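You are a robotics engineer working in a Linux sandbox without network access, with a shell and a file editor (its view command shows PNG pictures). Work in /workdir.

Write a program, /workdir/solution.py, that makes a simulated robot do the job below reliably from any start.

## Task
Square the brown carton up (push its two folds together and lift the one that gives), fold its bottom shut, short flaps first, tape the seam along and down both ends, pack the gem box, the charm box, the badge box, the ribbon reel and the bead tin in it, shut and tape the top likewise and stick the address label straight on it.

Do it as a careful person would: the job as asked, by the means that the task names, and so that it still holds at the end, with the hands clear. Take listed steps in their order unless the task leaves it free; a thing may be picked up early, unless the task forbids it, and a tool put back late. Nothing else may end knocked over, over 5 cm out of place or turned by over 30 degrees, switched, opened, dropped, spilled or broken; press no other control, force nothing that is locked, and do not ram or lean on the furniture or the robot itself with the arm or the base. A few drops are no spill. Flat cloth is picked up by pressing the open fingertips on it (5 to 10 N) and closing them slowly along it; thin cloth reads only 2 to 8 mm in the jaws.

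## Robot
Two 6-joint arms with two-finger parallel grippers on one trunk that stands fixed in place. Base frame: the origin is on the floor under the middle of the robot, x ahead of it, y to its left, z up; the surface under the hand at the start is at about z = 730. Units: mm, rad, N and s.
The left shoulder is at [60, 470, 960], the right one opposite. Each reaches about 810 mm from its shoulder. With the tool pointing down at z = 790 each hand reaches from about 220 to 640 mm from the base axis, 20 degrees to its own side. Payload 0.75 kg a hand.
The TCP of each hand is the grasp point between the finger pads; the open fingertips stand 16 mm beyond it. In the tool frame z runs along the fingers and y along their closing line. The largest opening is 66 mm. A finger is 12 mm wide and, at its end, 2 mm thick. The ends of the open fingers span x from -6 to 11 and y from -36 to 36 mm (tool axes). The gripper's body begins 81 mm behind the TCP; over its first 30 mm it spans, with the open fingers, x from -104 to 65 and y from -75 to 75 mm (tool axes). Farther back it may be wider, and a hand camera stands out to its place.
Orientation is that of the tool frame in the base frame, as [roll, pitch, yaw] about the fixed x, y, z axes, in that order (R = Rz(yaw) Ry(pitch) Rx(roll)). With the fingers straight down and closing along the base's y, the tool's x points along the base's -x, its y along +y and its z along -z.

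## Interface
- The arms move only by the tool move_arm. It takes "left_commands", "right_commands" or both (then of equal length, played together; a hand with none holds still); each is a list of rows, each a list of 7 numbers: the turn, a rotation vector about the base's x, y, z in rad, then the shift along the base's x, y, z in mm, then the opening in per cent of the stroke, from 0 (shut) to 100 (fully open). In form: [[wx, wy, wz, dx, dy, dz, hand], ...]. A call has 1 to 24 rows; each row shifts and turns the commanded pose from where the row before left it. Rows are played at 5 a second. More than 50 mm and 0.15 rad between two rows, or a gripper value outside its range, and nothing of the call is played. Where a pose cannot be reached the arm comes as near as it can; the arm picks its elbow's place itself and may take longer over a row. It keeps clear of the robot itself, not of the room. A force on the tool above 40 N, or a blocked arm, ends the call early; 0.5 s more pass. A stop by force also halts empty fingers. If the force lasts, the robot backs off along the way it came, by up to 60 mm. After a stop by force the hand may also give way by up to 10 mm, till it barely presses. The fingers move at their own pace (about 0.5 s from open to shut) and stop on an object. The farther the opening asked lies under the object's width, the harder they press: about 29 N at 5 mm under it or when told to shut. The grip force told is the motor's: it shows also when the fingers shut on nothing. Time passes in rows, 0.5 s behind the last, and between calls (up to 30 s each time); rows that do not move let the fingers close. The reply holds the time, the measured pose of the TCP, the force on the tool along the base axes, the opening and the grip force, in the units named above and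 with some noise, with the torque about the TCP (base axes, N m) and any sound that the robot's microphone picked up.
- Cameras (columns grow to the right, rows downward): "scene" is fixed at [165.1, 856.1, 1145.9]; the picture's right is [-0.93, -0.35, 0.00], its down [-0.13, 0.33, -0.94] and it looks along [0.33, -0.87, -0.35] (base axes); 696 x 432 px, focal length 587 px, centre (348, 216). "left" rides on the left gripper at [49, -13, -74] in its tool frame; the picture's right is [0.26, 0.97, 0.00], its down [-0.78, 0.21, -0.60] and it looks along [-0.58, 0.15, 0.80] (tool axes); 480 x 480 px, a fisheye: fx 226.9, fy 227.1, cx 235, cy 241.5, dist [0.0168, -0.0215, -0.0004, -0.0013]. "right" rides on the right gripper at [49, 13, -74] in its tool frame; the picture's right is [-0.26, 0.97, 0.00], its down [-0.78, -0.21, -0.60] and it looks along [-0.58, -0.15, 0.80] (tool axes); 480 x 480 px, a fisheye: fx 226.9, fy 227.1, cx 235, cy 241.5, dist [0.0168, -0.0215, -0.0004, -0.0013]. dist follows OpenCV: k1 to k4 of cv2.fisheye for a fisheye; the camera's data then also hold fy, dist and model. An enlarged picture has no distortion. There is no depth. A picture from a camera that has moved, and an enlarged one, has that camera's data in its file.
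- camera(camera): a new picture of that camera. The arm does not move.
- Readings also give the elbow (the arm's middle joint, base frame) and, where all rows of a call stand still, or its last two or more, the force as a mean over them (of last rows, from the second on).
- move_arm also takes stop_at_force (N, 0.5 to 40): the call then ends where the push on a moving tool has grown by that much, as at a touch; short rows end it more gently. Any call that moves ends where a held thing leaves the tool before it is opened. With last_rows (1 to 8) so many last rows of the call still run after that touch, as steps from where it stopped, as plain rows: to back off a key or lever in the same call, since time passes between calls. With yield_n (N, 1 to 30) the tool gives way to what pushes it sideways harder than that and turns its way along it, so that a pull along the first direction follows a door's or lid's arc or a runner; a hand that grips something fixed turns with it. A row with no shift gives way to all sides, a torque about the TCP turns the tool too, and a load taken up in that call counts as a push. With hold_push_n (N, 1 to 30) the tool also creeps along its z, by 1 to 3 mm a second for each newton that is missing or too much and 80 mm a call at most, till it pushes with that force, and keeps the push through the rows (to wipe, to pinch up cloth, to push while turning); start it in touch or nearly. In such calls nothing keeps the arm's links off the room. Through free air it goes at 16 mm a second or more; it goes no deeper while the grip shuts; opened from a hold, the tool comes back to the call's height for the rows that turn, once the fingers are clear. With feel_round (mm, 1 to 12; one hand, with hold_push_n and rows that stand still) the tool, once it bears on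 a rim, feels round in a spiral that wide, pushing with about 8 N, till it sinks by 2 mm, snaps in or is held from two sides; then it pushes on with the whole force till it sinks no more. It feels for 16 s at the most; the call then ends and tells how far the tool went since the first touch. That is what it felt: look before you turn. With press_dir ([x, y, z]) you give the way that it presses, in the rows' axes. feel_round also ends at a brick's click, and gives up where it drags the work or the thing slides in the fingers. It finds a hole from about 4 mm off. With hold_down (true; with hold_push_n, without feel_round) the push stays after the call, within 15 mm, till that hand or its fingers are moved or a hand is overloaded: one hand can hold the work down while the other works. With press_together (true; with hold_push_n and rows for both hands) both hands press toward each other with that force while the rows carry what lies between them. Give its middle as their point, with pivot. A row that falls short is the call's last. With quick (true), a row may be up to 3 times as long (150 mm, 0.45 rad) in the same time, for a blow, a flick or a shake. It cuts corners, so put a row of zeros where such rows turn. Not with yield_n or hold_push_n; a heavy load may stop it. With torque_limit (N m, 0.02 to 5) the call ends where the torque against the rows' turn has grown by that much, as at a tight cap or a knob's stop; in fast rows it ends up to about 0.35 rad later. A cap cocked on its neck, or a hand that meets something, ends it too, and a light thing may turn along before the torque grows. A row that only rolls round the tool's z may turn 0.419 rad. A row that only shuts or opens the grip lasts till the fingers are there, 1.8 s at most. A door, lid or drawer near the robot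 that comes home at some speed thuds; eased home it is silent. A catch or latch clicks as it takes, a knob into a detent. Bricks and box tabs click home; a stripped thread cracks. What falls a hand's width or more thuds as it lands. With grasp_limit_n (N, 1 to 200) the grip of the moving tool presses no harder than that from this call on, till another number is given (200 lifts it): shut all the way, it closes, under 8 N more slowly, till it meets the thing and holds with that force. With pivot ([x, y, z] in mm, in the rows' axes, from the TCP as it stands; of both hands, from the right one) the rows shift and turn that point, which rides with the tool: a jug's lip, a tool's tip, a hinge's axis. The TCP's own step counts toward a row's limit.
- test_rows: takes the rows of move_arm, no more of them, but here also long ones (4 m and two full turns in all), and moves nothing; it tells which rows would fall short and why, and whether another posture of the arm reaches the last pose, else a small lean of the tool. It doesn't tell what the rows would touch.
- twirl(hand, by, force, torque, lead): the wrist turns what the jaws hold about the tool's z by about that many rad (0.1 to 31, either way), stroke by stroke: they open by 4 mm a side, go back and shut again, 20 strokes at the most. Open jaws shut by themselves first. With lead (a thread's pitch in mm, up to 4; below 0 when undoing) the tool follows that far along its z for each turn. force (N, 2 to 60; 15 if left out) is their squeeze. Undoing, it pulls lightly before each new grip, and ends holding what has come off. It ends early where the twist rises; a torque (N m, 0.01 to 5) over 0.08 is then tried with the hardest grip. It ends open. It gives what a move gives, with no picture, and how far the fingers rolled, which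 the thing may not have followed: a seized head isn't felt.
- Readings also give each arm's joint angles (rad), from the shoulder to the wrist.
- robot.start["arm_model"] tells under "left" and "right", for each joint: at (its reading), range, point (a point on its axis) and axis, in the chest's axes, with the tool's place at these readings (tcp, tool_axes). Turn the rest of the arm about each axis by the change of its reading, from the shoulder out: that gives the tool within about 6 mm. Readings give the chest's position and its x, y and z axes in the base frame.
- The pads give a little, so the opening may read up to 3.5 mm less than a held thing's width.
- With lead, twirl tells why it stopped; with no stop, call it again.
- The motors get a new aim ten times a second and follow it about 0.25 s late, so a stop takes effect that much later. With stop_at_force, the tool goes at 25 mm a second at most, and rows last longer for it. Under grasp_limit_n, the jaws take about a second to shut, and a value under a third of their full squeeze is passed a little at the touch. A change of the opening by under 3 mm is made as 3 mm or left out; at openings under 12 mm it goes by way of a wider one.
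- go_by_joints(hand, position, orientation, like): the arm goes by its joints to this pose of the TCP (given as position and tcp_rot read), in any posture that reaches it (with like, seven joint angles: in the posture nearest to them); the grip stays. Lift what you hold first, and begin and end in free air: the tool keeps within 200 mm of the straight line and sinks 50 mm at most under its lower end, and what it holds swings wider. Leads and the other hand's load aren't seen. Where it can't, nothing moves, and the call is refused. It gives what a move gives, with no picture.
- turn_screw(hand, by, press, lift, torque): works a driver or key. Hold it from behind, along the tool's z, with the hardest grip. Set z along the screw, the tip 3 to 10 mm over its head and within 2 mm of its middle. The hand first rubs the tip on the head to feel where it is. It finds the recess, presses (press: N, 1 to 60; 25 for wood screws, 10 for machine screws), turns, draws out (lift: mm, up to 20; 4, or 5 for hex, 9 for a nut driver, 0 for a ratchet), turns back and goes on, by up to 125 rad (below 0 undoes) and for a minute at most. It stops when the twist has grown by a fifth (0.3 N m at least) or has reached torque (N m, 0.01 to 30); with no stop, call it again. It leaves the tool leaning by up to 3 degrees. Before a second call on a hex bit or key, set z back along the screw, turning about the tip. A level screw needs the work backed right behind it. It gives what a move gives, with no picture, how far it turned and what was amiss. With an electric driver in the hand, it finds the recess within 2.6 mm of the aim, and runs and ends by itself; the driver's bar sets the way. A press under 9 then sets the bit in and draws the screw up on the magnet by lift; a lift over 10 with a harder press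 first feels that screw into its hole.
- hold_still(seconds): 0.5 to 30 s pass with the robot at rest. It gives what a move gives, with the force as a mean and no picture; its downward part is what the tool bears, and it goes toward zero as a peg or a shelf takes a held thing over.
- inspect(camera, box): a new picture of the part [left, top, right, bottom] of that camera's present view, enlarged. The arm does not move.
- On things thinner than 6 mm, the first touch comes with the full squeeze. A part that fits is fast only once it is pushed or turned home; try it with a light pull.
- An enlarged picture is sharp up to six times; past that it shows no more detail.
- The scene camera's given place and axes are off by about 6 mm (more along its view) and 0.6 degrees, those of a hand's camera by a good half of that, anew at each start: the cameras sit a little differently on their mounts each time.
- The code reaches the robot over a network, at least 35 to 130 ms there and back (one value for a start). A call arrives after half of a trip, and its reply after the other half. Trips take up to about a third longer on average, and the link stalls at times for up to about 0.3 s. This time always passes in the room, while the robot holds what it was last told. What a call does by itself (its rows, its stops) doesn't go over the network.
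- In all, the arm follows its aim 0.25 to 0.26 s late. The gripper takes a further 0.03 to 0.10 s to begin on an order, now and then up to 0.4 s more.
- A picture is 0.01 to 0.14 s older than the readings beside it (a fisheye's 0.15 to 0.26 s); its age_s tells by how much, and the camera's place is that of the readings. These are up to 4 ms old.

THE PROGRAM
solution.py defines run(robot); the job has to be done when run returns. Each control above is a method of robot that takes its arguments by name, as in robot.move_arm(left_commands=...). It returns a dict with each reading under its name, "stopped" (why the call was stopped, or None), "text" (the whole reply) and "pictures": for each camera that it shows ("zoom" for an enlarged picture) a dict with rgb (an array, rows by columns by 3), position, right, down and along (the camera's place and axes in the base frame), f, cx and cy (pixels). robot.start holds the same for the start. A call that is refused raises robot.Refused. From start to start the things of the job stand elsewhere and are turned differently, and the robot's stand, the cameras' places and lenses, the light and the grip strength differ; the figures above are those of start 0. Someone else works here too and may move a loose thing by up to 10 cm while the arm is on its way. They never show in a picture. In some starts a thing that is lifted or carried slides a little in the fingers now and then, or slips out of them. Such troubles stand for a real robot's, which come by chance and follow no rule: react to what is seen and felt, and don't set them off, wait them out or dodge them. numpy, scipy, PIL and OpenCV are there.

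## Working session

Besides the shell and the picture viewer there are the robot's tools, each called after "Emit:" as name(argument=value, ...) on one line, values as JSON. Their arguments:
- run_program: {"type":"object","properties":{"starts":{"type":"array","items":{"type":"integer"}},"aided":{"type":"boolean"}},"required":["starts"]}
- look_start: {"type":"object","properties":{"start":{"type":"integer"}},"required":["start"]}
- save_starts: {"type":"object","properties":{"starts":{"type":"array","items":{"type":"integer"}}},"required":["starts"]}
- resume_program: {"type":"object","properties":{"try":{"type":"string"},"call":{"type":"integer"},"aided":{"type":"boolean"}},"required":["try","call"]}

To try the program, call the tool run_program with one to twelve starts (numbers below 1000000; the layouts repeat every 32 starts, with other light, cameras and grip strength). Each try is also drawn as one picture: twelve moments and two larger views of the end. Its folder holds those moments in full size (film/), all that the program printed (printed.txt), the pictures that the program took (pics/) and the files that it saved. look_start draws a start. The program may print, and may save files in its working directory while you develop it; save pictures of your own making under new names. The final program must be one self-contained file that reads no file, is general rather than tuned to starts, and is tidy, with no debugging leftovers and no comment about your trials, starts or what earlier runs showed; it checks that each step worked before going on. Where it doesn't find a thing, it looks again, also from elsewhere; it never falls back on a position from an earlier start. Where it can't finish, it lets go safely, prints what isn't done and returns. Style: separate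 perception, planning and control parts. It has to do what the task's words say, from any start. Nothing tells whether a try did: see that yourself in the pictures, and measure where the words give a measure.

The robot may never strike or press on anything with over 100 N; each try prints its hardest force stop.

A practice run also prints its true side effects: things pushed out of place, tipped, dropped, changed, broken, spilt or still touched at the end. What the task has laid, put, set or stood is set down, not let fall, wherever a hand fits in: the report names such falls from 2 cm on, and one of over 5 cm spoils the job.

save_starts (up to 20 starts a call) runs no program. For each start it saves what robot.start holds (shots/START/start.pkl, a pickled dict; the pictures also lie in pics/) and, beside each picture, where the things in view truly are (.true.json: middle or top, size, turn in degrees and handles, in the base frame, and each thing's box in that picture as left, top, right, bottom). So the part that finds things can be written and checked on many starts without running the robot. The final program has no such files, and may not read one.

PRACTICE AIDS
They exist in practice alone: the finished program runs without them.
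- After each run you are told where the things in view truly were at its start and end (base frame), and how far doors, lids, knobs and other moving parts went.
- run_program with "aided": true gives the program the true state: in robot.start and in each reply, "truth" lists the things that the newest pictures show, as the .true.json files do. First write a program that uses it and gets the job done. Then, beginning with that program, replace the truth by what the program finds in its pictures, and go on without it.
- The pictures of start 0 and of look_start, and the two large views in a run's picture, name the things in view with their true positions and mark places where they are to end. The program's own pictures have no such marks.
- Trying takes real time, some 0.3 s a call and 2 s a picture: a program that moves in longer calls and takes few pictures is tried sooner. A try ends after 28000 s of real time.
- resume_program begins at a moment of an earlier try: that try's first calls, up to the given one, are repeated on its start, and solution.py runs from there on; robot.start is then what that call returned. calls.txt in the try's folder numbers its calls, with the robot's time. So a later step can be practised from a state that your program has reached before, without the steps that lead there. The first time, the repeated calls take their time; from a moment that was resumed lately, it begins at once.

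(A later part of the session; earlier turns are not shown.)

```bash
cd /workdir; cat src/a_kin.py src/b_shapes.py
```

```text
import contextlib
import functools
import itertools
import math
import re

import cv2
import numpy as np
from scipy import ndimage
from scipy.optimize import least_squares
from scipy.spatial.transform import Rotation

# ---------------------------------------------------------------- geometry
TABLE = 730.0
UP = np.array([0.0, 0.0, 1.0])
SIDE = {'left': 1.0, 'right': -1.0}


def vec(*a):
    return np.array(a, float)


def unit(a):
    a = np.asarray(a, float)
    return a / max(np.linalg.norm(a), 1e-12)


def rot(axis, deg):
    return Rotation.from_rotvec(unit(axis) * math.radians(deg)).as_matrix()


def sn(deg):
    return math.sin(math.radians(deg))


def cs(deg):
    return math.cos(math.radians(deg))


def rx(deg):
    return np.array([[1, 0, 0], [0, cs(deg), -sn(deg)], [0, sn(deg), cs(deg)]])


def ry(deg):
    return np.array([[cs(deg), 0, sn(deg)], [0, 1, 0], [-sn(deg), 0, cs(deg)]])


def rz(deg):
    return np.array([[cs(deg), -sn(deg), 0], [sn(deg), cs(deg), 0], [0, 0, 1]])


def rotvec(R):
    return Rotation.from_matrix(R).as_rotvec()


def pose(R=None, p=(0, 0, 0)):
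    T = np.eye(4)
    if R is not None:
        T[:3, :3] = R
    T[:3, 3] = p
    return T


def shift(x, y=None, z=None):
    return pose(None, x if y is None else (x, y, z))


def inv(T):
    return pose(T[:3, :3].T, -T[:3, :3].T @ T[:3, 3])


def apply(T, pts):
    return np.asarray(pts, float) @ T[:3, :3].T + T[:3, 3]


def frame(z, y):
    """Tool axes with the fingers along z and the closing line as near y as may be."""
    z = unit(z)
    x = unit(np.cross(y, z))
    return np.column_stack([x, np.cross(z, x), z])


def tip_at(R, point, part=(1.5, 0, 16)):
    """The tool pose with the axes R that has a part of the tool at a point."""
    return pose(R, np.asarray(point, float) - R @ np.asarray(part, float))


def blend(A, B, s):
    R = Rotation.from_rotvec(s * rotvec(B[:3, :3] @ A[:3, :3].T)).as_matrix() @ A[:3, :3]
    return pose(R, A[:3, 3] + s * (B[:3, 3] - A[:3, 3]))


def gap(A, B):
    """Distance in mm and angle in rad between two poses."""
    return np.linalg.norm(A[:3, 3] - B[:3, 3]), np.linalg.norm(rotvec(A[:3, :3] @ B[:3, :3].T))


def wrap(deg, period=360.0):
    return (deg + period / 2) % period - period / 2


def heading(v):
    return math.degrees(math.atan2(v[1], v[0]))


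def gauss_newton(residuals, x, h):
    r = residuals(x)
    J = np.column_stack([(residuals(x + h * e) - r) / h for e in np.eye(len(x))])
    return x - np.linalg.lstsq(J, r, rcond=None)[0]


# ---------------------------------------------------------------- arm model
UPPER, FORE, HAND_LEN, BEND = 305.9, 300.0, 200.0, 0.1974
LOW = vec(-3.05, -1.81, 0.035, -3.05, -1.83, -3.05)
HIGH = vec(3.05, 1.22, 3.10, 3.05, 2.19, 3.05)


def shoulder(side):
    return vec(60.0, 470.0 * SIDE[side], 960.0)


def chain(side, q):
    """Tool pose, and the points and axes of the six joints."""
    s = -SIDE[side]
    d = math.degrees
    R1 = rz(d(s * q[0]))
    R2 = R1 @ ry(d(q[1]))
    R3 = R2 @ ry(d(q[2]))
    R4 = R3 @ rz(d(s * q[3]))
    R5 = R4 @ ry(d(q[4]))
    R6 = R5 @ rz(d(s * q[5]))
    top = shoulder(side)
    elbow = top + R2 @ vec(math.sin(BEND), 0, math.cos(BEND)) * UPPER
    wrist = elbow + R3[:, 2] * FORE
    points = np.array([top, top, elbow, wrist, wrist, wrist])
    axes = np.array([s * UP, R1[:, 1], R1[:, 1], s * R3[:, 2], R4[:, 1], s * R5[:, 2]])
    return pose(R6, wrist + R6[:, 2] * HAND_LEN), points, axes


def postures(side, T):
    """The two sets of joint angles (elbow up, wrist either way) that give a tool pose."""
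    s = -SIDE[side]
    w = T[:3, 3] - T[:3, 2] * HAND_LEN - shoulder(side)
    reach = np.linalg.norm(w)
    if not 120 < reach < UPPER + FORE - 0.5:
        return []
    inner = math.acos((UPPER ** 2 + reach ** 2 - FORE ** 2) / (2 * UPPER * reach))
    knee = math.pi - math.acos((UPPER ** 2 + FORE ** 2 - reach ** 2) / (2 * UPPER * FORE))
    turn = math.atan2(w[1], w[0])
    q1 = math.atan2(math.hypot(w[0], w[1]), w[2]) - inner - BEND
    q2 = knee + BEND
    M = (rz(math.degrees(turn)) @ ry(math.degrees(q1 + q2))).T @ T[:3, :3]
    options = []
    for sign in (1, -1):
        a = math.atan2(sign * M[1, 2], sign * M[0, 2])
        c = math.atan2(sign * M[2, 1], -sign * M[2, 0])
        options.append(vec(s * turn, q1, q2, s * a, sign * math.acos(np.clip(M[2, 2], -1, 1)), s * c))
    return options


def joints_for(side, T, near):
    """The posture for a tool pose that lies nearest to `near`; None out of reach."""
    options = [near + np.angle(np.exp(1j * (q - near))) for q in postures(side, T)]
    return min(options, key=lambda q: np.abs(q - near).sum()) if options else None


def between(poses, step=35.0, turn=0.11):
    """The path through some poses in small steps, without the first pose."""
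    out = []
    for A, B in zip(poses, poses[1:]):
        d, a = gap(A, B)
        n = max(1, math.ceil(max(d / step, a / turn)))
        out += [blend(A, B, (i + 1) / n) for i in range(n)]
    return out


def room(q):
    """How far in rad a posture is from the joints' ends and a straight wrist; 150 mm of spare reach count as a rad."""
    spare = 604 - (UPPER + FORE) * math.cos((q[2] - BEND) / 2)
    return min((q - LOW).min(), (HIGH - q).min(), spare / 150, abs(q[4]) - 0.1)


def follow(side, poses, q):
    """Postures along a path from the posture q on, and the least room on the way."""
    out, least = [], room(q)
    for T in poses:
        nxt = joints_for(side, T, q)
        if nxt is None:
            return None, -9.0
        least = min(least, room(nxt), 1.0 - np.abs(nxt - q).max())
        q = nxt
        out.append(q)
    return out, least


def best_posture(side, poses, near=None):
    """The posture to begin a path in, and the least room on the way."""
    way = between(poses, 60.0, 0.2)
    found = [(follow(side, way, q)[1], q) for q in postures(side, poses[0])]
    if not found:
        return None, -9.0
    away = (lambda q: 0.0) if near is None else (lambda q: 0.01 * np.abs(q - near).sum())
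    least, q = max(found, key=lambda f: min(f[0], 0.2) - away(f[1]))
    return q, least


# ---------------------------------------------------------------- shapes
class Solid:
    """A convex prism: an outline in the x-y plane of the pose T, between two heights."""

    def __init__(self, T, outline, low, high):
        self.T, self.outline, self.low, self.high = T, np.asarray(outline, float), low, high

    def moved(self, T):
        return Solid(T @ self.T, self.outline, self.low, self.high)

    def planes(self):
        side = np.roll(self.outline, -1, 0) - self.outline
        n = np.column_stack([side[:, 1], -side[:, 0], np.zeros(len(side))])
        n /= np.linalg.norm(n, axis=1, keepdims=True)
        return np.vstack([n, UP, -UP]), np.r_[(n[:, :2] * self.outline).sum(1), self.high, -self.low]

    def edges(self, step):
        """Points along the edges, and the edges' directions, in the solid's own axes."""
        low, high = (np.column_stack([self.outline, np.full(len(self.outline), z)]) for z in (self.low, self.high))
        a, b = np.vstack([low, high, low]), np.vstack([np.roll(low, -1, 0), np.roll(high, -1, 0), high])
        length = np.linalg.norm(b - a, axis=1)
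        count = np.where(length < 4.0, 0, np.ceil(length / step)).astype(int)
        k = np.repeat(np.arange(len(a)), count)
        t = (np.arange(len(k)) - (np.cumsum(count) - count)[k] + 0.5) / count[k]
        return a[k] + t[:, None] * (b - a)[k], (b - a)[k] / length[k, None]

    def points(self, step=20.0):
        """The corners, and points along the edges."""
        corners = [(x, y, z) for x, y in self.outline for z in (self.low, self.high)]
        return apply(self.T, np.vstack([corners, self.edges(step)[0]]))

    def distance(self, pts):
        """How far points lie outside (a little too small off the corners); below 0 inside."""
        n, d = self.planes()
        return (apply(inv(self.T), pts) @ n.T - d).max(-1)

    def entry(self, eye, rays):
        """How far along each ray the solid is met; infinite where it is missed."""
        n, d = self.planes()
        speed = rays @ self.T[:3, :3] @ n.T
        t = (d - n @ apply(inv(self.T), eye)) / np.where(np.abs(speed) < 1e-9, 1e-9, speed)
        near, far = np.where(speed < -1e-9, t, 0).max(-1), np.where(speed >= -1e-9, t, np.inf).min(-1)
        return np.where(near < far, near, np.inf)


def block(x, y, z, T=np.eye(4)):
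    (x0, x1), (y0, y1) = sorted(x), sorted(y)
    return Solid(T, [(x0, y0), (x1, y0), (x1, y1), (x0, y1)], min(z), max(z))


def drum(radius, z, T=np.eye(4)):
    a = np.linspace(0, 2 * math.pi, 25)[:-1]
    return Solid(T, 1.006 * radius * np.column_stack([np.cos(a), np.sin(a)]), min(z), max(z))


def points_of(solids, step=20.0):
    return np.vstack([s.points(step) for s in solids])


def bounds(solids, T):
    pts = apply(inv(T), points_of(solids))
    return block(*zip(pts.min(0), pts.max(0)), T)


def on_table(x, y, yaw, z=TABLE):
    return pose(rz(yaw), (x, y, z))


def yaw_of(T):
    return heading(T[:3, 0])


STROKE = 66.0
TIP = vec(1.5, 0, 16)
HAND_BODY = points_of([block((-21, 17), (-76, 76), (-97, -73)), block((-116, -65), (-26, 26), (-137, -95)),
                       block((17, 63), (-28, 28), (-92, -70)), block((-40, 35), (-36, 36), (-215, -97))], 13)
ROBOT_BODY = block((-300, 192), (-700, 700), (0, 845))


def finger_points(opening):
    """Points on each of the two fingers, in the tool's axes."""
    cuts = ((16, (-4, 7), (0, 2)), (0, (-10, 10), (1, 9)), (-16, (-16, 14), (3, 16)), (-32, (-22, 20), (4, 23)),
            (-48, (-28, 26), (5, 26)), (-62, (-25, 22), (5, 30)))
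    return [np.array([(x, s * (opening / 2 + y), z) for z, xs, ys in cuts for x in xs for y in ys]) for s in (1, -1)]


def hand_points(opening=STROKE):
    return np.vstack([*finger_points(opening), HAND_BODY])


BOARD = 3.5
LONG, SHORT = 110.0, 75.0
LONG_HINGE, SHORT_HINGE, LONG_FLAP, SHORT_FLAP = 46.0, 42.0, 75.0, 71.0
OPEN, SHUT = (0.0, 0.0, 0.0, 0.0), (90.0, 90.0, 90.0, 90.0)
TOP, ON_FLAPS, ON_BOTTOM, FLOOR = LONG_HINGE + BOARD, LONG_HINGE + LONG_FLAP, 47.0, -39.5


def carton_solids(K, wall, upper=OPEN, lower=OPEN):
    """Walls and flaps. K is the middle, with x along the seam and z out of an opening; `wall` is the angle between
    the walls. The flaps' bends come in the order: end at +x, end at -x, side at +y, side at -y."""
    slant = vec(cs(wall), sn(wall), 0)
    sides = ((vec(LONG, 0, 0), wall - 180), (vec(-LONG, 0, 0), wall), (SHORT * slant, 0), (-SHORT * slant, 180))
    sizes = 2 * ((SHORT, SHORT_HINGE, SHORT_FLAP),) + 2 * ((LONG, LONG_HINGE, LONG_FLAP),)
    solids, face = [], (-BOARD / 2, BOARD / 2)
    for (middle, yaw), (half, hinge, length), *bends in zip(sides, sizes, upper, lower):
        P = K @ pose(rz(yaw), middle) @ shift(0, BOARD / 2, 0)
        solids.append(block((-half - 1, half + 1), face, (-hinge, hinge), P))
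        for end, bend in zip((1, -1), bends):
            solids.append(block((2.5 - half, half - 2.5), face, (0, end * length), P @ pose(rx(end * bend), (0, 0, end * hinge))))
    return solids


def lying(C, wall):
    """The middle of the carton that lies with its front wall at C (x toward its top end)."""
    return C @ pose(np.column_stack([(0, -1, 0), UP, (-1, 0, 0)]), (0, -SHORT * cs(wall), BOARD + SHORT * sn(wall)))


class Thing:
    """Something that is known by its outline. Its first four figures x are its place, its yaw and the table's height;
    `parts` gives its solids by colour for any such figures. `doubts` are other figures that it may have by now."""
    x, doubts, sure, in_hand, hint = None, (), False, False, (450, 0)
    turns = np.arange(-45, 46, 7.5)
    hub, size, share = vec(0, 0, 0), 100, 0.45

    @property
    def T(self):
        return on_table(*self.x[:4])

    @property
    def centre(self):
        return self.centre_at(self.x)

    def centre_at(self, x):
        """The middle of its colour."""
        return apply(on_table(*x[:4]), self.hub)

    def variants(self):
        return [np.zeros(4) if self.x is None else self.x, *self.doubts]

    def spread(self, x):
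        """How far each figure may be off."""
        return (10, 10, 10, 3)

    def put(self, T):
        self.x = np.r_[T[:2, 3], yaw_of(T), T[2, 3], self.x[4:]]

    def expect(self, x, *doubts):
        """Take it to have new figures, unless the next look shows the old ones or some others."""
        self.x, self.doubts, self.sure = x, [self.x, *doubts], False


class Item(Thing):
    """A thing to pack: a box (x along its length) or a drum with a coloured disc on top."""
    share = 0.55

    def __init__(self, name, colour, width, height, length=None, disc=None):
        self.name, self.colour, self.width, self.height = name, colour, width, height
        self.length, self.disc = length or width, disc
        self.hub, self.size = vec(0, 0, height), width
        self.turns = [0.0] if disc else np.arange(0, 180, 15.0)

    def body(self, T):
        if self.disc:
            return drum(self.width / 2, (0, self.height), T)
        return block((-self.length / 2, self.length / 2), (-self.width / 2, self.width / 2), (0, self.height), T)

    def parts_at(self, T):
        return {self.colour: [drum(self.disc, (self.height - 0.2, self.height), T) if self.disc else self.body(T)]}

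    def parts(self, x):
        return self.parts_at(on_table(*x))

    def own_solids(self):
        return [self.body(np.eye(4))]

    def solids(self):
        return [self.body(self.T)]


class Gun(Thing):
    """The tape gun. Its axes lie in its middle, with x toward its head and z along the axis of its roll."""
    name, colour, hub, share = 'tape gun', 'orange', vec(35.5, 9.5, 53), 0.6
    home = None
    MIDDLE, ROLL, ROLLER = shift(0, 0, 29), shift(35.5, 9.5, 0), vec(141.5, -50.5, 0)
    BODY = [drum(56, (-29, 29), ROLL), block((-154, 0), (-29, -6), (-15, 15)), block((70, 154), (-63, -5), (-29, 29))]

    def parts_at(self, G):
        return {'red': [drum(37.5, (23.8, 24), G @ self.ROLL), block((-153, -23), (-27, -8), (-12, 12), G)]}

    def parts(self, x):
        return self.parts_at(on_table(*x) @ self.MIDDLE)

    def own_solids(self):
        return self.BODY

    def solids(self):
        return [s.moved(self.T @ self.MIDDLE) for s in self.BODY]


class Label(Thing):
    """The address label on its feeder, with x along its length. It is held at the place HELD of that axis."""
    name, colour, hub, size, share = 'address label', 'white', vec(0, 0, 75), 90, 0.65
    HALF, HELD = vec(57, 38), -40.0
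    half, laid = 1, False

    def parts_at(self, L):
        return {'white': [block(*np.outer(self.HALF, (-1, 1)), (-0.2, 0), L)]}

    def parts(self, x):
        return self.parts_at(on_table(*x) @ shift(self.hub))

    def drooping(self, L, droop):
        """Its free part, bent down by so many degrees in all."""
        piece, T, solids = (self.HALF[0] - self.HELD) / 3, L @ shift(self.HELD, 0, 0), []
        for share in (0.5, 0.35, 0.15):
            T = T @ pose(ry(share * droop))
            solids.append(block((0, piece), self.HALF[1] * vec(-1, 1), (-0.2, 0), T))
            T = T @ shift(piece, 0, 0)
        return solids

    def own_solids(self):
        return self.drooping(np.eye(4), 20)

    def solids(self):
        return [block((-33, 86), (-60, 60), (0, 75), self.T)]


class Carton(Thing):
    """Its further figures are the angle between its walls, the bends of the four flaps that are to be shut next, and
    the height of its middle when it stands. While it lies that height is 0, and its place is that of its front wall."""
    name, colour, size = 'carton', 'brown', 240
    pinch = 18.0

    @property
    def wall(self):
        return self.x[4]

    @property
    def bends(self):
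        return self.x[5:9]

    @property
    def rise(self):
        return round(self.x[9])

    @property
    def K(self):
        return self.middle(self.x)

    def middle(self, x):
        C = on_table(*x[:4])
        return C @ shift(0, 0, round(x[9])) if round(x[9]) else lying(C, x[4])

    def centre_at(self, x):
        return self.middle(x)[:3, 3]

    def variants(self):
        return [vec(0, 0, 0, 0, 2, *OPEN, 0) if self.x is None else self.x, *self.doubts]

    def spread(self, x):
        return (20, 20, 10, 1, *(0.3 if x[4] < 5 else 6,) * 5, 0.01)

    def standing(self, K, rise, bends):
        """Its figures with its middle at K."""
        return vec(*K[:2, 3], yaw_of(K), K[2, 3] - rise, 90, *bends, rise)

    def bent(self, short, far, near):
        """Its figures with the upper flaps at other bends."""
        return np.r_[self.x[:5], short, short, near, far, self.x[9]]

    def parts(self, x):
        K, rise = self.middle(x), round(x[9])
        shade = [block((-106, 106), (-71, 71), (-rise, 1 - rise), K)] if rise else []
        return {'brown': carton_solids(K, x[4], x[5:9], SHUT if rise == ON_BOTTOM else OPEN) + shade}

    def solids(self):
        return [bounds(self.parts(self.x)['brown'], self.K)]


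class World:
    """What is known of the table and the things on it."""

    def __init__(self):
        self.carton, self.gun, self.label = Carton(), Gun(), Label()
        self.items = [Item('gem box', 'purple', 50, 28, length=100), Item('charm box', 'pink', 50, 30, length=60),
                      Item('badge box', 'teal', 45, 25, length=75), Item('ribbon reel', 'red', 52, 28, disc=21),
                      Item('bead tin', 'yellow', 54, 26, disc=22.5)]
        self.loose = [self.carton, self.gun, *self.items, self.label]
        self.packed = []
        self.table, self.edge = TABLE + 80, 200.0
        self.board = block((0, 400), (-500, 500), (-100, 500), pose(ry(27), (600, 0, TABLE)))

    @property
    def top(self):
        return block((self.edge, 1200), (-900, 900), (0, self.table))

    @property
    def aisle(self):
        """Where the floor shows in front of the table."""
        return block((-900, self.edge + 10), (-2000, 2000), (self.table - 1, self.table))

    def solids(self, *without):
        """All that stands on or by the table, but for some things."""
        things = [t for t in self.loose if t.x is not None and not t.in_hand and t not in without]
        return [ROBOT_BODY, self.board] + [s for t in things for s in t.solids()]
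```

```bash
cd /workdir; cat src/g_route.py src/h_plan.py
```

```text
# ---------------------------------------------------------------- planning: ways through the room
class Stuck(Exception):
    """A step cannot be carried out."""


class Slipped(Stuck):
    """Something has left the fingers."""


REST = vec(0.1, -0.45, 2.05, 0.0, 1.2, 0.0)


def clearance(points, solids):
    return min((s.distance(points).min() for s in solids), default=999.0)


def arm_points(side, q, load):
    T, joints, _ = chain(side, q)
    under_forearm = np.linspace(joints[3], joints[2], 5) - 30 * UP
    return np.vstack([apply(T, load), under_forearm])


def hand_solids(T):
    return [block((-28, 26), (-62, 62), (-73, 16), T), block((-116, 63), (-76, 76), (-137, -70), T),
            block((-45, 45), (-45, 45), (-250, -137), T)]


def forearm(side, q):
    elbow, wrist = chain(side, q)[1][2:4]
    return block((-30, 30), (-30, 30), (0, FORE), pose(frame(wrist - elbow, np.cross(UP, wrist - elbow)), elbow))


def raised(side, q, by):
    T = chain(side, q)[0]
    back = unit((shoulder(side) - T[:3, 3]) * (1, 1, 0))
    higher = joints_for(side, shift(by * (UP + 0.5 * back)) @ T, q)
    if higher is None or room(higher) < 0.03 or np.abs(higher - q).max() > 0.9:
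        return q - vec(0, by / 450, 0, 0, 0, 0)
    return higher


def route(side, q0, q1, solids, load):
    """Postures by which an arm gets from q0 to q1 with its hand, and what it holds, clear of some solids."""
    free = lambda q: clearance(arm_points(side, q, load), solids)
    ends = free(q0), free(q1)
    wanted = np.clip(min(ends) - 3, 0, 20)
    ups = [(raised(side, q0, h), raised(side, q1, h)) for h in (70.0, 160.0)]
    ways = [[]] + [way for a, b in ups for way in ([a], [b], [a, b])]
    a, b = ups[1]
    for bend in (REST[4], 0.3):
        home = [np.r_[REST[:3], q[3], bend * np.sign(q[4]), q[5]] for q in (q0, q1)]
        ways += [[a, *home, b], [a, (a + home[0]) / 2, (b + home[1]) / 2, b]]
    tried = []
    for way in ways:
        stops = [q0, *way, q1]
        room_left = np.array([free(q) for a, b in zip(stops, stops[1:]) for q in np.linspace(a, b, 2 + int(np.abs(b - a).max() / 0.1))])
        if room_left.min() >= wanted:
            return stops[1:]
        tried.append(((np.maximum(wanted - room_left, 0) ** 2).sum(), room_left.min(), stops[1:]))
    _, least, stops = min(tried, key=lambda t: t[0])
    if least < min(0.0, *ends) - 7:
        raise Stuck('no clear way for the %s hand' % side)
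    return stops


def choose(options, margins, enough):
    """The first option whose margins are all enough, or else the one that lacks least; also its least margin."""
    best, chosen = np.inf, None
    for option in options:
        lack, least = 0.0, np.inf
        for m in margins(option):
            lack, least = lack + max(enough - m, 0) ** 3, min(least, m)
            if lack >= best:
                break
        else:
            best, chosen = lack, (option, least)
            if not lack:
                break
    return chosen


def swept(poses, points=hand_points()):
    return np.vstack([apply(T, points) for T in poses])


def margin(side, poses, solids=(), points=hand_points()):
    """How well a hand can follow a path, in mm: its clearance, with 150 mm for each rad that its joints have left."""
    joints = 150 * best_posture(side, poses)[1]
    return joints if joints < -50 else min(joints, clearance(swept(poses, points), solids))


def by_cost(*choices):
    """All combinations from some lists of (value, cost), the cheapest first."""
    combined = sorted(itertools.product(*choices), key=lambda c: sum(cost for _, cost in c))
    return [tuple(value for value, _ in c) for c in combined]


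def around(middle, reach, step, cost=1.0):
    """Values round a middle, each with a cost that grows with its distance from there."""
    return [(middle + d, cost * (d / reach) ** 2) for d in np.arange(-reach, reach + 1e-6, step)]


def aimed(side, eye, target, roll, dip=0.0):
    """The tool pose whose camera stands at `eye` and has `target` in the free part of its picture."""
    z = unit(np.asarray(target, float) - eye)
    out = unit((np.asarray(eye) - shoulder(side)) * (1, 1, 0))
    return tip_at(frame(z, np.cross(UP, out)) @ rz(roll) @ ry(dip), eye, (49, -13 * SIDE[side], -74))


def outlook(side, target, distance, rise, turn, solids, load):
    """A tool pose to look at a target from: about `rise` degrees above it, `turn` degrees round from the shoulder."""
    home = heading(shoulder(side) - target)

    def pose_for(turn, rise, distance, roll):
        eye = target + distance * rz(home + turn) @ vec(cs(rise), 0, sn(rise))
        return aimed(side, eye, target, roll, 12)

    options = by_cost(around(turn, 60, 20, 2), around(rise, 24, 12), around(distance, 50, 50), around(0, 60, 30))
    return pose_for(*choose(options, lambda o: [margin(side, [pose_for(*o)], solids, load)], 25)[0])


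# ---------------------------------------------------------------- planning: hand poses for the flat carton
def other(side):
    return 'right' if side == 'left' else 'left'


def above(T, height):
    return shift(0, 0, height) @ T


def drawn_back(T, length):
    return T @ shift(0, 0, -length)


def drag_pose(C, side, height):
    """Shut fingertips over one half of the flat carton at C."""
    s = SIDE[side]
    spot = (0, 60, 7.5 + height) if s > 0 else (0, -170, 10.5 + height)
    return C @ tip_at(frame((0, -s * sn(30), -cs(30)), (-s, 0, 0)), spot, (-4, 0, 16))


def ledge_pose(C, height):
    """The left fingertips over the rim of the lower layer that stands out from under the upper one."""
    return C @ tip_at(frame((sn(43), 0, -cs(43)), (1, 0, 0)), (-116.5, -10, BOARD + height))


def ledge_way_out(C):
    return [drawn_back(ledge_pose(C, 15), 25), above(drawn_back(ledge_pose(C, 15), 25), 60)]


def fold_pose(C, wall, out=0.0):
    """The right fingertips on the fold that rises, pushing it a little ahead of the angle `wall`."""
    r = 2 * SHORT - np.interp(wall, (2, 40, 75, 100), (2, 4, 4, 8))
    y = np.interp(wall, (30, 70, 100), (9, 4, 0)) - LONG - 4 - r * cs(wall) - out
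    tilt = np.interp(wall, (90, 130), (25, 40))
    return C @ tip_at(frame((0, sn(tilt), -cs(tilt)), (1, 0, 0)), (-60, y, 2 + r * sn(wall)), (7, 0, 16))


def squaring_spot(world):
    """Where the flat carton is to be squared; None if it can stay where it lies."""
    carton, solids = world.carton, world.solids(world.carton)
    body = apply(inv(carton.T), points_of(carton.solids()))

    def margins(C):
        yield apply(C, body)[:, 0].min() - world.edge + 10
        yield clearance(swept([blend(carton.T, C, t) for t in (0.5, 0.75, 1)], body), solids) + 5
        yield margin('left', [ledge_pose(C, 0), *ledge_way_out(C)], solids, hand_points(0))
        yield margin('right', [fold_pose(C, 2, 20)] + [fold_pose(C, a) for a in (2, 45, 90, 132)], solids, hand_points(40)) + 5

    here = min(margins(carton.T)) if abs(carton.x[2]) < 18 else -np.inf
    options = by_cost(around(490, 60, 15), around(carton.x[1], 120, 15), around(0, 12, 6))
    best, least = choose([on_table(*o, carton.x[3]) for o in options], margins, 20)
    return None if here >= min(least - 10, 10) else best


# ---------------------------------------------------------------- planning: hand poses for the flaps and the tape
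# K is the standing carton's middle, with x along the seam to the left and y toward the right arm.
def on_flap(half, hinge, bend, r):
    """How far out and how high a fingertip is that bears on a flap."""
    return half + BOARD / 2 - r * sn(bend) + BOARD * cs(bend), hinge + r * cs(bend) + BOARD * sn(bend)


def end_pose(K, side, inward, up, across=26.0, tilt=20.0):
    """A hand astride an end wall: the middle between its fingertips, from the short flap's hinge."""
    s = SIDE[side]
    R = frame((0, s * sn(tilt), -cs(tilt)), (-s, 0, 0))
    return K @ tip_at(R, (s * (LONG + BOARD / 2 - inward), s * across, SHORT_HINGE + up))


def short_flap_path(K, side):
    """The open hand comes from outside a short flap and lays it over with its inner finger. That leans, and bears on
    the flap's edge at first; it is led so that it always pushes on the middle, since the carton would shear."""
    places = [(-75, 55, 26, 34), (-59, 49, 26, 34)]
    for bend in range(0, 81, 10):
        inward, up = on_flap(-BOARD / 2, 0, bend, 49)
        places.append((-inward - 34, up, np.interp(bend, (10, 35), (26, 15)), np.interp(bend, (0, 30), (34, 20))))
    return [end_pose(K, side, *place) for place in places]


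def short_flap_exit(K, side):
    return [end_pose(K, side, 15, 25), end_pose(K, side, -25, 50), end_pose(K, side, -75, 55, 26, 34)]


def left_on_top(K, x, y, up):
    return K @ tip_at(frame((-sn(45), 0, -cs(45)), (0, -1, 0)), (x, y, LONG_HINGE + up))


def anvil_path(K):
    """The left hand comes astride the far long flap and sets a finger against the wall under it."""
    return [left_on_top(K, 150, -65, 90), left_on_top(K, 80, -65, 10), left_on_top(K, 80, -56, 1)]


def near_flap_pose(K, bend, out=0.0, up=0.0, x=45.0):
    y, z = on_flap(SHORT, LONG_HINGE, bend, 62 - bend / 7.5)
    return K @ tip_at(frame((0, -sn(35), -cs(35)), (1, 0, 0)), (x, y + out, z + up))


def far_flap_pose(K, bend, out=0.0, up=0.0):
    y, z = on_flap(SHORT, LONG_HINGE, bend, 55)
    return left_on_top(K, 45, -y - out, z - LONG_HINGE + up)


def hold_pose(K, up):
    """The left hand's two fingertips on the two long flaps."""
    return left_on_top(K, 55, 0, BOARD + up)


def side_hold_pose(K, up):
    """The shut left hand on the far half of the top, out of the gun's way."""
    return K @ tip_at(rz(37) @ frame((0, sn(45), -cs(45)), (-1, 0, 0)), (-10, -50, TOP + up), (-4, 0, 16))


GUN_TAKEN = pose(frame((sn(40), 0, -cs(40)), (0, -1, 0)), (-48, -17.5, -7))
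GUN_HELD = inv(pose(frame((sn(50), 0, -cs(50)), (0, -1, 0)), (-48, -17.5, -9)))


def roller_pose(K, held, s, z, lean):
    """The hand that holds the gun with the middle of its roller over a place of the seam."""
    a, b = vec(-sn(lean), 0, -cs(lean)), vec(-cs(lean), 0, sn(lean))
    return K @ pose(np.column_stack([a, b, np.cross(a, b)]), (s, 0, TOP + z)) @ shift(-Gun.ROLLER) @ inv(held)


# the roller's way: along the seam, above the top, and the gun's lean
UP_FAR_END = ((-160, 20, 25), (-150, -20, 5), (-140, -48, 0), (-124, -48, 0), (-124, -12, 2))
ONTO_TOP = ((-134, -12, 5), (-134, 24, 22), (-100, 24, 22), (-100, 12, 22))
OFF_TOP = ((114, 12, 42), (120, 16, 48), (128, 12, 56), (130, 0, 62), (130, -10, 65))
DOWN_NEAR_END = ((124, -10, 65), (124, -32, 62), (124, -46, 57))
OFF_NEAR_END = ((148, -10, 50), (135, 40, 40))


def gun_path(G, solids):
    """The right hand's way down to the gun's handle, a little to its right where the room is tight; and the margin."""
    path = lambda y: [G @ shift(x, y, z) @ GUN_TAKEN for x, z in ((-20, 100), (-15, 50), (-15, 4), (0, 0))]
    aside, least = choose((0, -8, -16), lambda y: [margin('right', path(y), solids)], 12)
    return path(aside), least


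def shutting_margins(world, K, rise):
    """How well the flaps can be shut and taped where the carton has its middle at K; it turns a little meanwhile."""
    body = block((-114, 114), (-79, 79), (-rise, ON_FLAPS), K)
    solids = world.solids(world.carton)
    yield K[0, 3] - world.edge - 78
    yield clearance(body.points(), solids)
    later = K @ pose(rz(3))
    rolling = [roller_pose(later, GUN_HELD, *p) for p in UP_FAR_END + ONTO_TOP + OFF_TOP + DOWN_NEAR_END + OFF_NEAR_END]
    with_gun = np.vstack([hand_points(20), apply(GUN_HELD, points_of(Gun.BODY))])
    yield margin('right', rolling, world.solids(world.carton, world.gun), with_gun)
    shut = block((-114, 114), (-79, 79), (-rise, TOP), later)
    yield gun_path(world.gun.T @ Gun.MIDDLE, [shut])[1] + 3
    for side in SIDE:
        yield margin(side, short_flap_path(K, side)[::2] + [end_pose(K, side, 15, -30), *short_flap_exit(K, side)], solids)
    yield margin('left', anvil_path(K) + [far_flap_pose(K, 0, 25), hold_pose(K, 0)], solids)
    yield margin('right', [near_flap_pose(K, 0, 25, 60), near_flap_pose(K, 0, 15), near_flap_pose(K, 90, x=-25)], solids)
    yield margin('left', [side_hold_pose(K, 60), side_hold_pose(K, 0)], solids)
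    for side in SIDE if rise == ON_FLAPS else ():
        clamps = [later @ pose(rz(3)) @ clamp_pose(side, 90, CLAMP[2, 3], tilt) for tilt in (27, 43)]
        yield max(margin(side, [drawn_back(T, 55), T], solids) for T in clamps) + 5


def shutting_spots(world, rise):
    options = by_cost(around(425, 70, 10), around(-60, 90, 15), around(144, 16, 4))
    return [on_table(*o, world.table + rise) for o in options]


def packing_spots(world):
    options = by_cost(around(420, 105, 15), around(30, 90, 15), around(135, 30, 7.5))
    return [on_table(*o, world.table + ON_BOTTOM) for o in options]


# ---------------------------------------------------------------- planning: carrying and turning the carton
def kept_up(poses, body, table, height):
    """The poses, each raised so that the lowest point of a body is at a height above the table."""
    return [above(K, table + height - apply(K, body)[:, 2].min()) for K in poses]


def carrying(world, K1, lift, sides=tuple(SIDE)):
    """How to bring the carton's middle to K1 by one of its open flaps: the hand and its path."""
    carton, solids = world.carton, world.solids(world.carton)
    K0, parts = carton.K, carton.parts(carton.x)['brown'][:12]
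    body = apply(inv(K0), points_of(carton.solids()))

    def plan(side, flap, turn, way, lean, along):
        end = K1 @ pose(rz(turn))
        middles = [K0, *kept_up([blend(K0, end, t) for t in np.linspace(0, 1, 9)], body, carton.x[3], lift), end]
        grip = inv(K0) @ parts[3 * flap + 1].T @ pose(frame((sn(lean), 0, -cs(lean)), (0, way, 0)), (along - 0.8 * lean, 0, 57))
        hands = [K @ grip for K in middles]
        return side, [drawn_back(hands[0], 60), *hands, drawn_back(hands[-1], 60)], middles

    def margins(option):
        side, hands, middles = plan(*option)
        yield 2 * clearance(apply(hands[1], hand_points(40)), parts[:3 * option[1]] + parts[3 * option[1] + 3:]) + 10
        yield 2 * clearance(apply(hands[1], HAND_BODY), parts) + 10
        yield margin(side, hands)
        yield clearance(swept(hands), solids + [world.top]) + 5
        yield clearance(swept(middles[2:-1], body), solids) + 15

    options = by_cost([(side, 0) for side in sides], [(2, 0), (3, 0)], [(0, 0), (180, 0)], [(1, 0), (-1, 0)],
                      around(0, 50, 12.5), around(0, 30, 30))
    chosen, least = choose(options, margins, 25)
    return plan(*chosen)[:2], least


def clamp_pose(side, wall, level, tilt):
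    """An open hand astride an upright edge of the carton, in the carton's axes."""
    s = SIDE[side]
    way = -s * vec(cs(35), -sn(35), 0)
    spot = s * vec(113.5 - 33 * sn(35) - SHORT * cs(wall), 33 * cs(35) - 78.25, 0) + level * UP
    corner = vec(7 if tilt > 0 else -4, 0, 16)
    return tip_at(frame(way, np.cross(way, UP)), spot) @ shift(corner) @ pose(ry(-tilt)) @ shift(-corner)


CLAMP = pose(rz(-28.4), (0, 0, -23))


class Lead:
    """The carton's way between two hands that press on opposite upright edges of it, and the hands' ways."""

    def __init__(self, carton, middles, tilts, level, lift):
        self.middles, self.lift = middles, lift
        self.body = apply(inv(carton.K), points_of(carton.solids()))
        self.hands = {s: [K @ clamp_pose(s, carton.wall, level, tilt) for K, tilt in zip(middles, tilts)] for s in SIDE}

    def margins(self, world):
        solids = world.solids(world.carton)
        yield self.middles[-1][0, 3] - world.edge - 55
        yield clearance(swept(self.middles[1:], self.body) + self.lift * UP, solids) + 10
        for s in SIDE:
            first, *_, last = hands = self.hands[s]
            path = [drawn_back(first, 55), first, *(above(T, self.lift) for T in hands[::2]), last, drawn_back(last, 55)]
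            yield margin(s, path, solids + [world.top])


def turning_over(world):
    """Half a turn about the line between two opposite upright edges; and its margin."""
    carton, steps = world.carton, np.linspace(0, 1, 13)
    K = carton.K
    body = apply(inv(K), points_of(carton.solids()))

    def lead(x, y, axis, tilt):
        middles = [blend(K @ CLAMP, on_table(x, y, axis), t) @ pose(rx(180 * t)) @ inv(CLAMP) for t in steps]
        tilts = [(tilt if t < 0.5 else 35) * cs(180 * t) for t in steps]
        return Lead(carton, kept_up(middles, body, carton.x[3], 0), tilts, CLAMP[2, 3], 20)

    options = by_cost(around(K[0, 3] + 10, 40, 20), around(K[1, 3] + 45, 60, 20), around(100, 20, 10), around(35, 8, 8, 0.3))
    return choose(itertools.starmap(lead, options), lambda way: way.margins(world), 12)


def sliding(world, K1):
    """A way to bring the standing carton's middle to K1 without its flaps; and its margin."""
    carton = world.carton
    level, lift = (CLAMP[2, 3], 8) if carton.rise == ON_FLAPS else (15, 0)
    middles = [blend(carton.K, K1, t) for t in np.linspace(0, 1, 7)]
    return choose([Lead(carton, middles, [tilt] * 7, level, lift) for tilt in (35, 45, 25, 55)], lambda way: way.margins(world), 15)


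# ---------------------------------------------------------------- planning: packing
# along the seam, across it, and above the floor: the middle stays free of the short flaps' swing
BERTHS = {'gem box': (-25, -20, 0), 'charm box': (25, 38, 0), 'badge box': (8, 27, 30),
          'ribbon reel': (26, -42, 0), 'bead tin': (-6, -42, 28)}


def berth(K, item):
    s, across, height = BERTHS[item.name]
    return K @ pose(rz(90 * np.sign(across)), (s, across, FLOOR + height))


def item_grip(item, lean):
    """The tool's pose in an item's axes: across its width, leaning along its length."""
    along = 0.3 * (item.length - item.width) * (BERTHS[item.name][2] == 0)
    return tip_at(frame((sn(lean), 0, -cs(lean)), (0, 1, 0)), (along + 4, 0, item.height - 13))


def shaft(K, wall, bends):
    """The open carton's walls and flaps, thickened outward."""
    parts = carton_solids(K, wall, bends)
    return [block((-130, 130), (-BOARD / 2, 60), (p.low, p.high), p.T) for k, p in enumerate(parts) if k % 3 < 2]


def lowering_path(K, item, held, tilt, lean, inward, lift, nod):
    """The hand's way from above the rim to an item's berth, with the item tilted a little where that makes room.
    An item of the second row comes down beside its berth and is swung against the first row."""
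    body, place = points_of(item.own_solids()), berth(K, item)
    low = kept_up([place @ pose(rx(tilt) @ ry(lean), (-inward, 0, 0))], body, place[2, 3], lift)[0]
    pivot = pose(K[:3, :3], low[:3, 3] + 120 * UP)
    beside = pivot @ pose(ry(-4 if BERTHS[item.name][0] > 20 else 0)) @ inv(pivot) @ low
    nod = rot(np.cross(UP, shoulder('left') - K[:3, 3]), nod)
    high = pose(nod @ beside[:3, :3], low[:3, 3] + 0.4 * (K[:3, 3] - low[:3, 3]))
    high = kept_up([high], body, K[2, 3] + ON_FLAPS, 15)[0]
    way = (high, blend(high, above(beside, 60), 0.5), above(beside, 60), above(beside, 30), above(beside, 2), low)
    return [T @ inv(held) for T in way]


def lowering(carton, item, held, packed):
    """The best such way for an item as it sits in the hand, and its margin."""
    walls, hand = shaft(carton.K, carton.wall, carton.bends), hand_points(item.width + 8)
    body = apply(held, points_of(item.own_solids()))

    def room_in(option):
        way = lowering_path(carton.K, item, held, *option, 0)
        yield clearance(apply(way[-1], hand), walls)
        yield min(clearance(apply(way[-1], body), walls) + 3, clearance(apply(way[-1], hand), packed) + 6)
        yield clearance(swept(way[2:-1], hand), walls)

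    lifts = [(2, 0), (7, 0.8), (12, 1.6), (16, 2.4)]
    chosen, least = choose(by_cost(around(0, 8, 4, 2), around(0, 10, 5), around(0, 4, 4), lifts), room_in, 6)
    ways = [lowering_path(carton.K, item, held, *chosen, nod) for nod in (0, 12, 24)]
    return choose(ways, lambda way: [margin('left', way, [ROBOT_BODY])], 20)[0], least


def packing_margins(world, K, taken=None, putting=True):
    """How well an item can be taken, and the next ones put in, where the carton has its middle at K."""
    yield K[0, 3] - world.edge - 55
    body = block((-114, 114), (-79, 79), (-ON_BOTTOM, ON_FLAPS), K)
    yield clearance(body.points(), world.solids(world.carton))
    for item in [item for item in world.items if item in world.loose][:2 * putting]:
        way = lowering_path(K, item, inv(item_grip(item, 25)), 0, 0, 0, 10, 12)
        yield margin('left', way, [ROBOT_BODY])
    if taken and body.distance(taken.centre) < 150:
        yield picking(taken, world.solids(taken, world.carton) + [body])[2] - 6


def picking(item, solids):
    """The left hand's way down onto an item, the item's pose in the shut hand, and the margin."""

    def plan(yaw, lean, skew, tilt):
        grip = item_grip(item, lean)
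        tip = shift(apply(grip, TIP))
        T = item.T @ pose(rz(yaw)) @ tip @ pose(rz(skew) @ rx(tilt)) @ inv(tip) @ grip
        return [drawn_back(T, 75), drawn_back(T, 25), T], inv(grip)

    def margins(option):
        way = plan(*option)[0]
        yield 5 * clearance(apply(way[-1], np.vstack(finger_points(STROKE))), item.solids())
        yield margin('left', way + [above(way[-1], 50)], solids) + 3

    home = heading(item.T[:3, 3] - shoulder('left')) - yaw_of(item.T)
    yaws = around(home, 180, 20, 0.5) if item.disc else [(0, 0), (180, 0)]
    loose = [[(0, 0)]] * 2 if item.disc else [around(0, 24, 8), around(0, 5, 5)]
    chosen, least = choose(by_cost(yaws, around(23, 8, 8), *loose), margins, 20)
    return *plan(*chosen), least


# ---------------------------------------------------------------- planning: the label
def label_grip(yaw):
    """The tool's pose in the label's axes, with the fingertips just over its near end."""
    return tip_at(rz(yaw) @ frame((1, 0, 0), UP), (Label.HELD, -0.35 * yaw, 0))


def dipped(L, tilt):
    """A label's pose, tilted about the line at which it is held."""
    return L @ pose(ry(tilt), (Label.HELD, 0, 0)) @ shift(-Label.HELD, 0, 0)


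def label_place(K, half):
    return K @ shift(0, 33 * half, TOP)


def labelling(world):
    """The right hand's yaw on the label, its tilt at the feeder and the half of the top for the label; and the margin."""
    K, L = world.carton.K, world.label.T @ shift(world.label.hub)
    solids = world.solids() + [world.top]
    rest = world.solids(world.label, world.carton) + [world.top]

    def margins(option):
        yaw, tilt, half = option
        take, lay = dipped(L, tilt) @ label_grip(yaw), dipped(label_place(K, half), 30) @ label_grip(yaw)
        yield margin('right', [drawn_back(take, 60), take, above(take, 120)], rest, hand_points(30))
        yield margin('right', [above(lay, 90), above(lay, 8), drawn_back(above(lay, 8), 50)], rest, hand_points(26))
        yield clearance(swept([take, above(lay, 8)], HAND_BODY), solids) + 5

    options = by_cost(around(0, 50, 10), around(25, 10, 5, 0.3), [(1, 0), (-1, 0.2)])
    return choose(options, margins, 20)


def dabbing(world, place, mate):
    """A function that gives the shut left hand's pose at some height over a place along the label."""
    home = heading(place[:3, 3] - shoulder('left'))

    def dab(yaw, tilt):
        R = rz(home + yaw) @ frame((sn(tilt), 0, -cs(tilt)), (0, 1, 0))
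        return lambda x, height: tip_at(R, apply(place, (x, 0, height)), (-4, 0, 16))

    def margins(option):
        at = dab(*option)
        yield margin('left', [at(42, 60), at(42, 0), at(-48, 0), at(-48, 60)], world.solids(world.carton, world.label))
        yield clearance(apply(at(42, 0), hand_points(0)), hand_solids(mate))

    return dab(*choose(by_cost(around(0, 40, 20), around(35, 20, 10)), margins, 25)[0])
```

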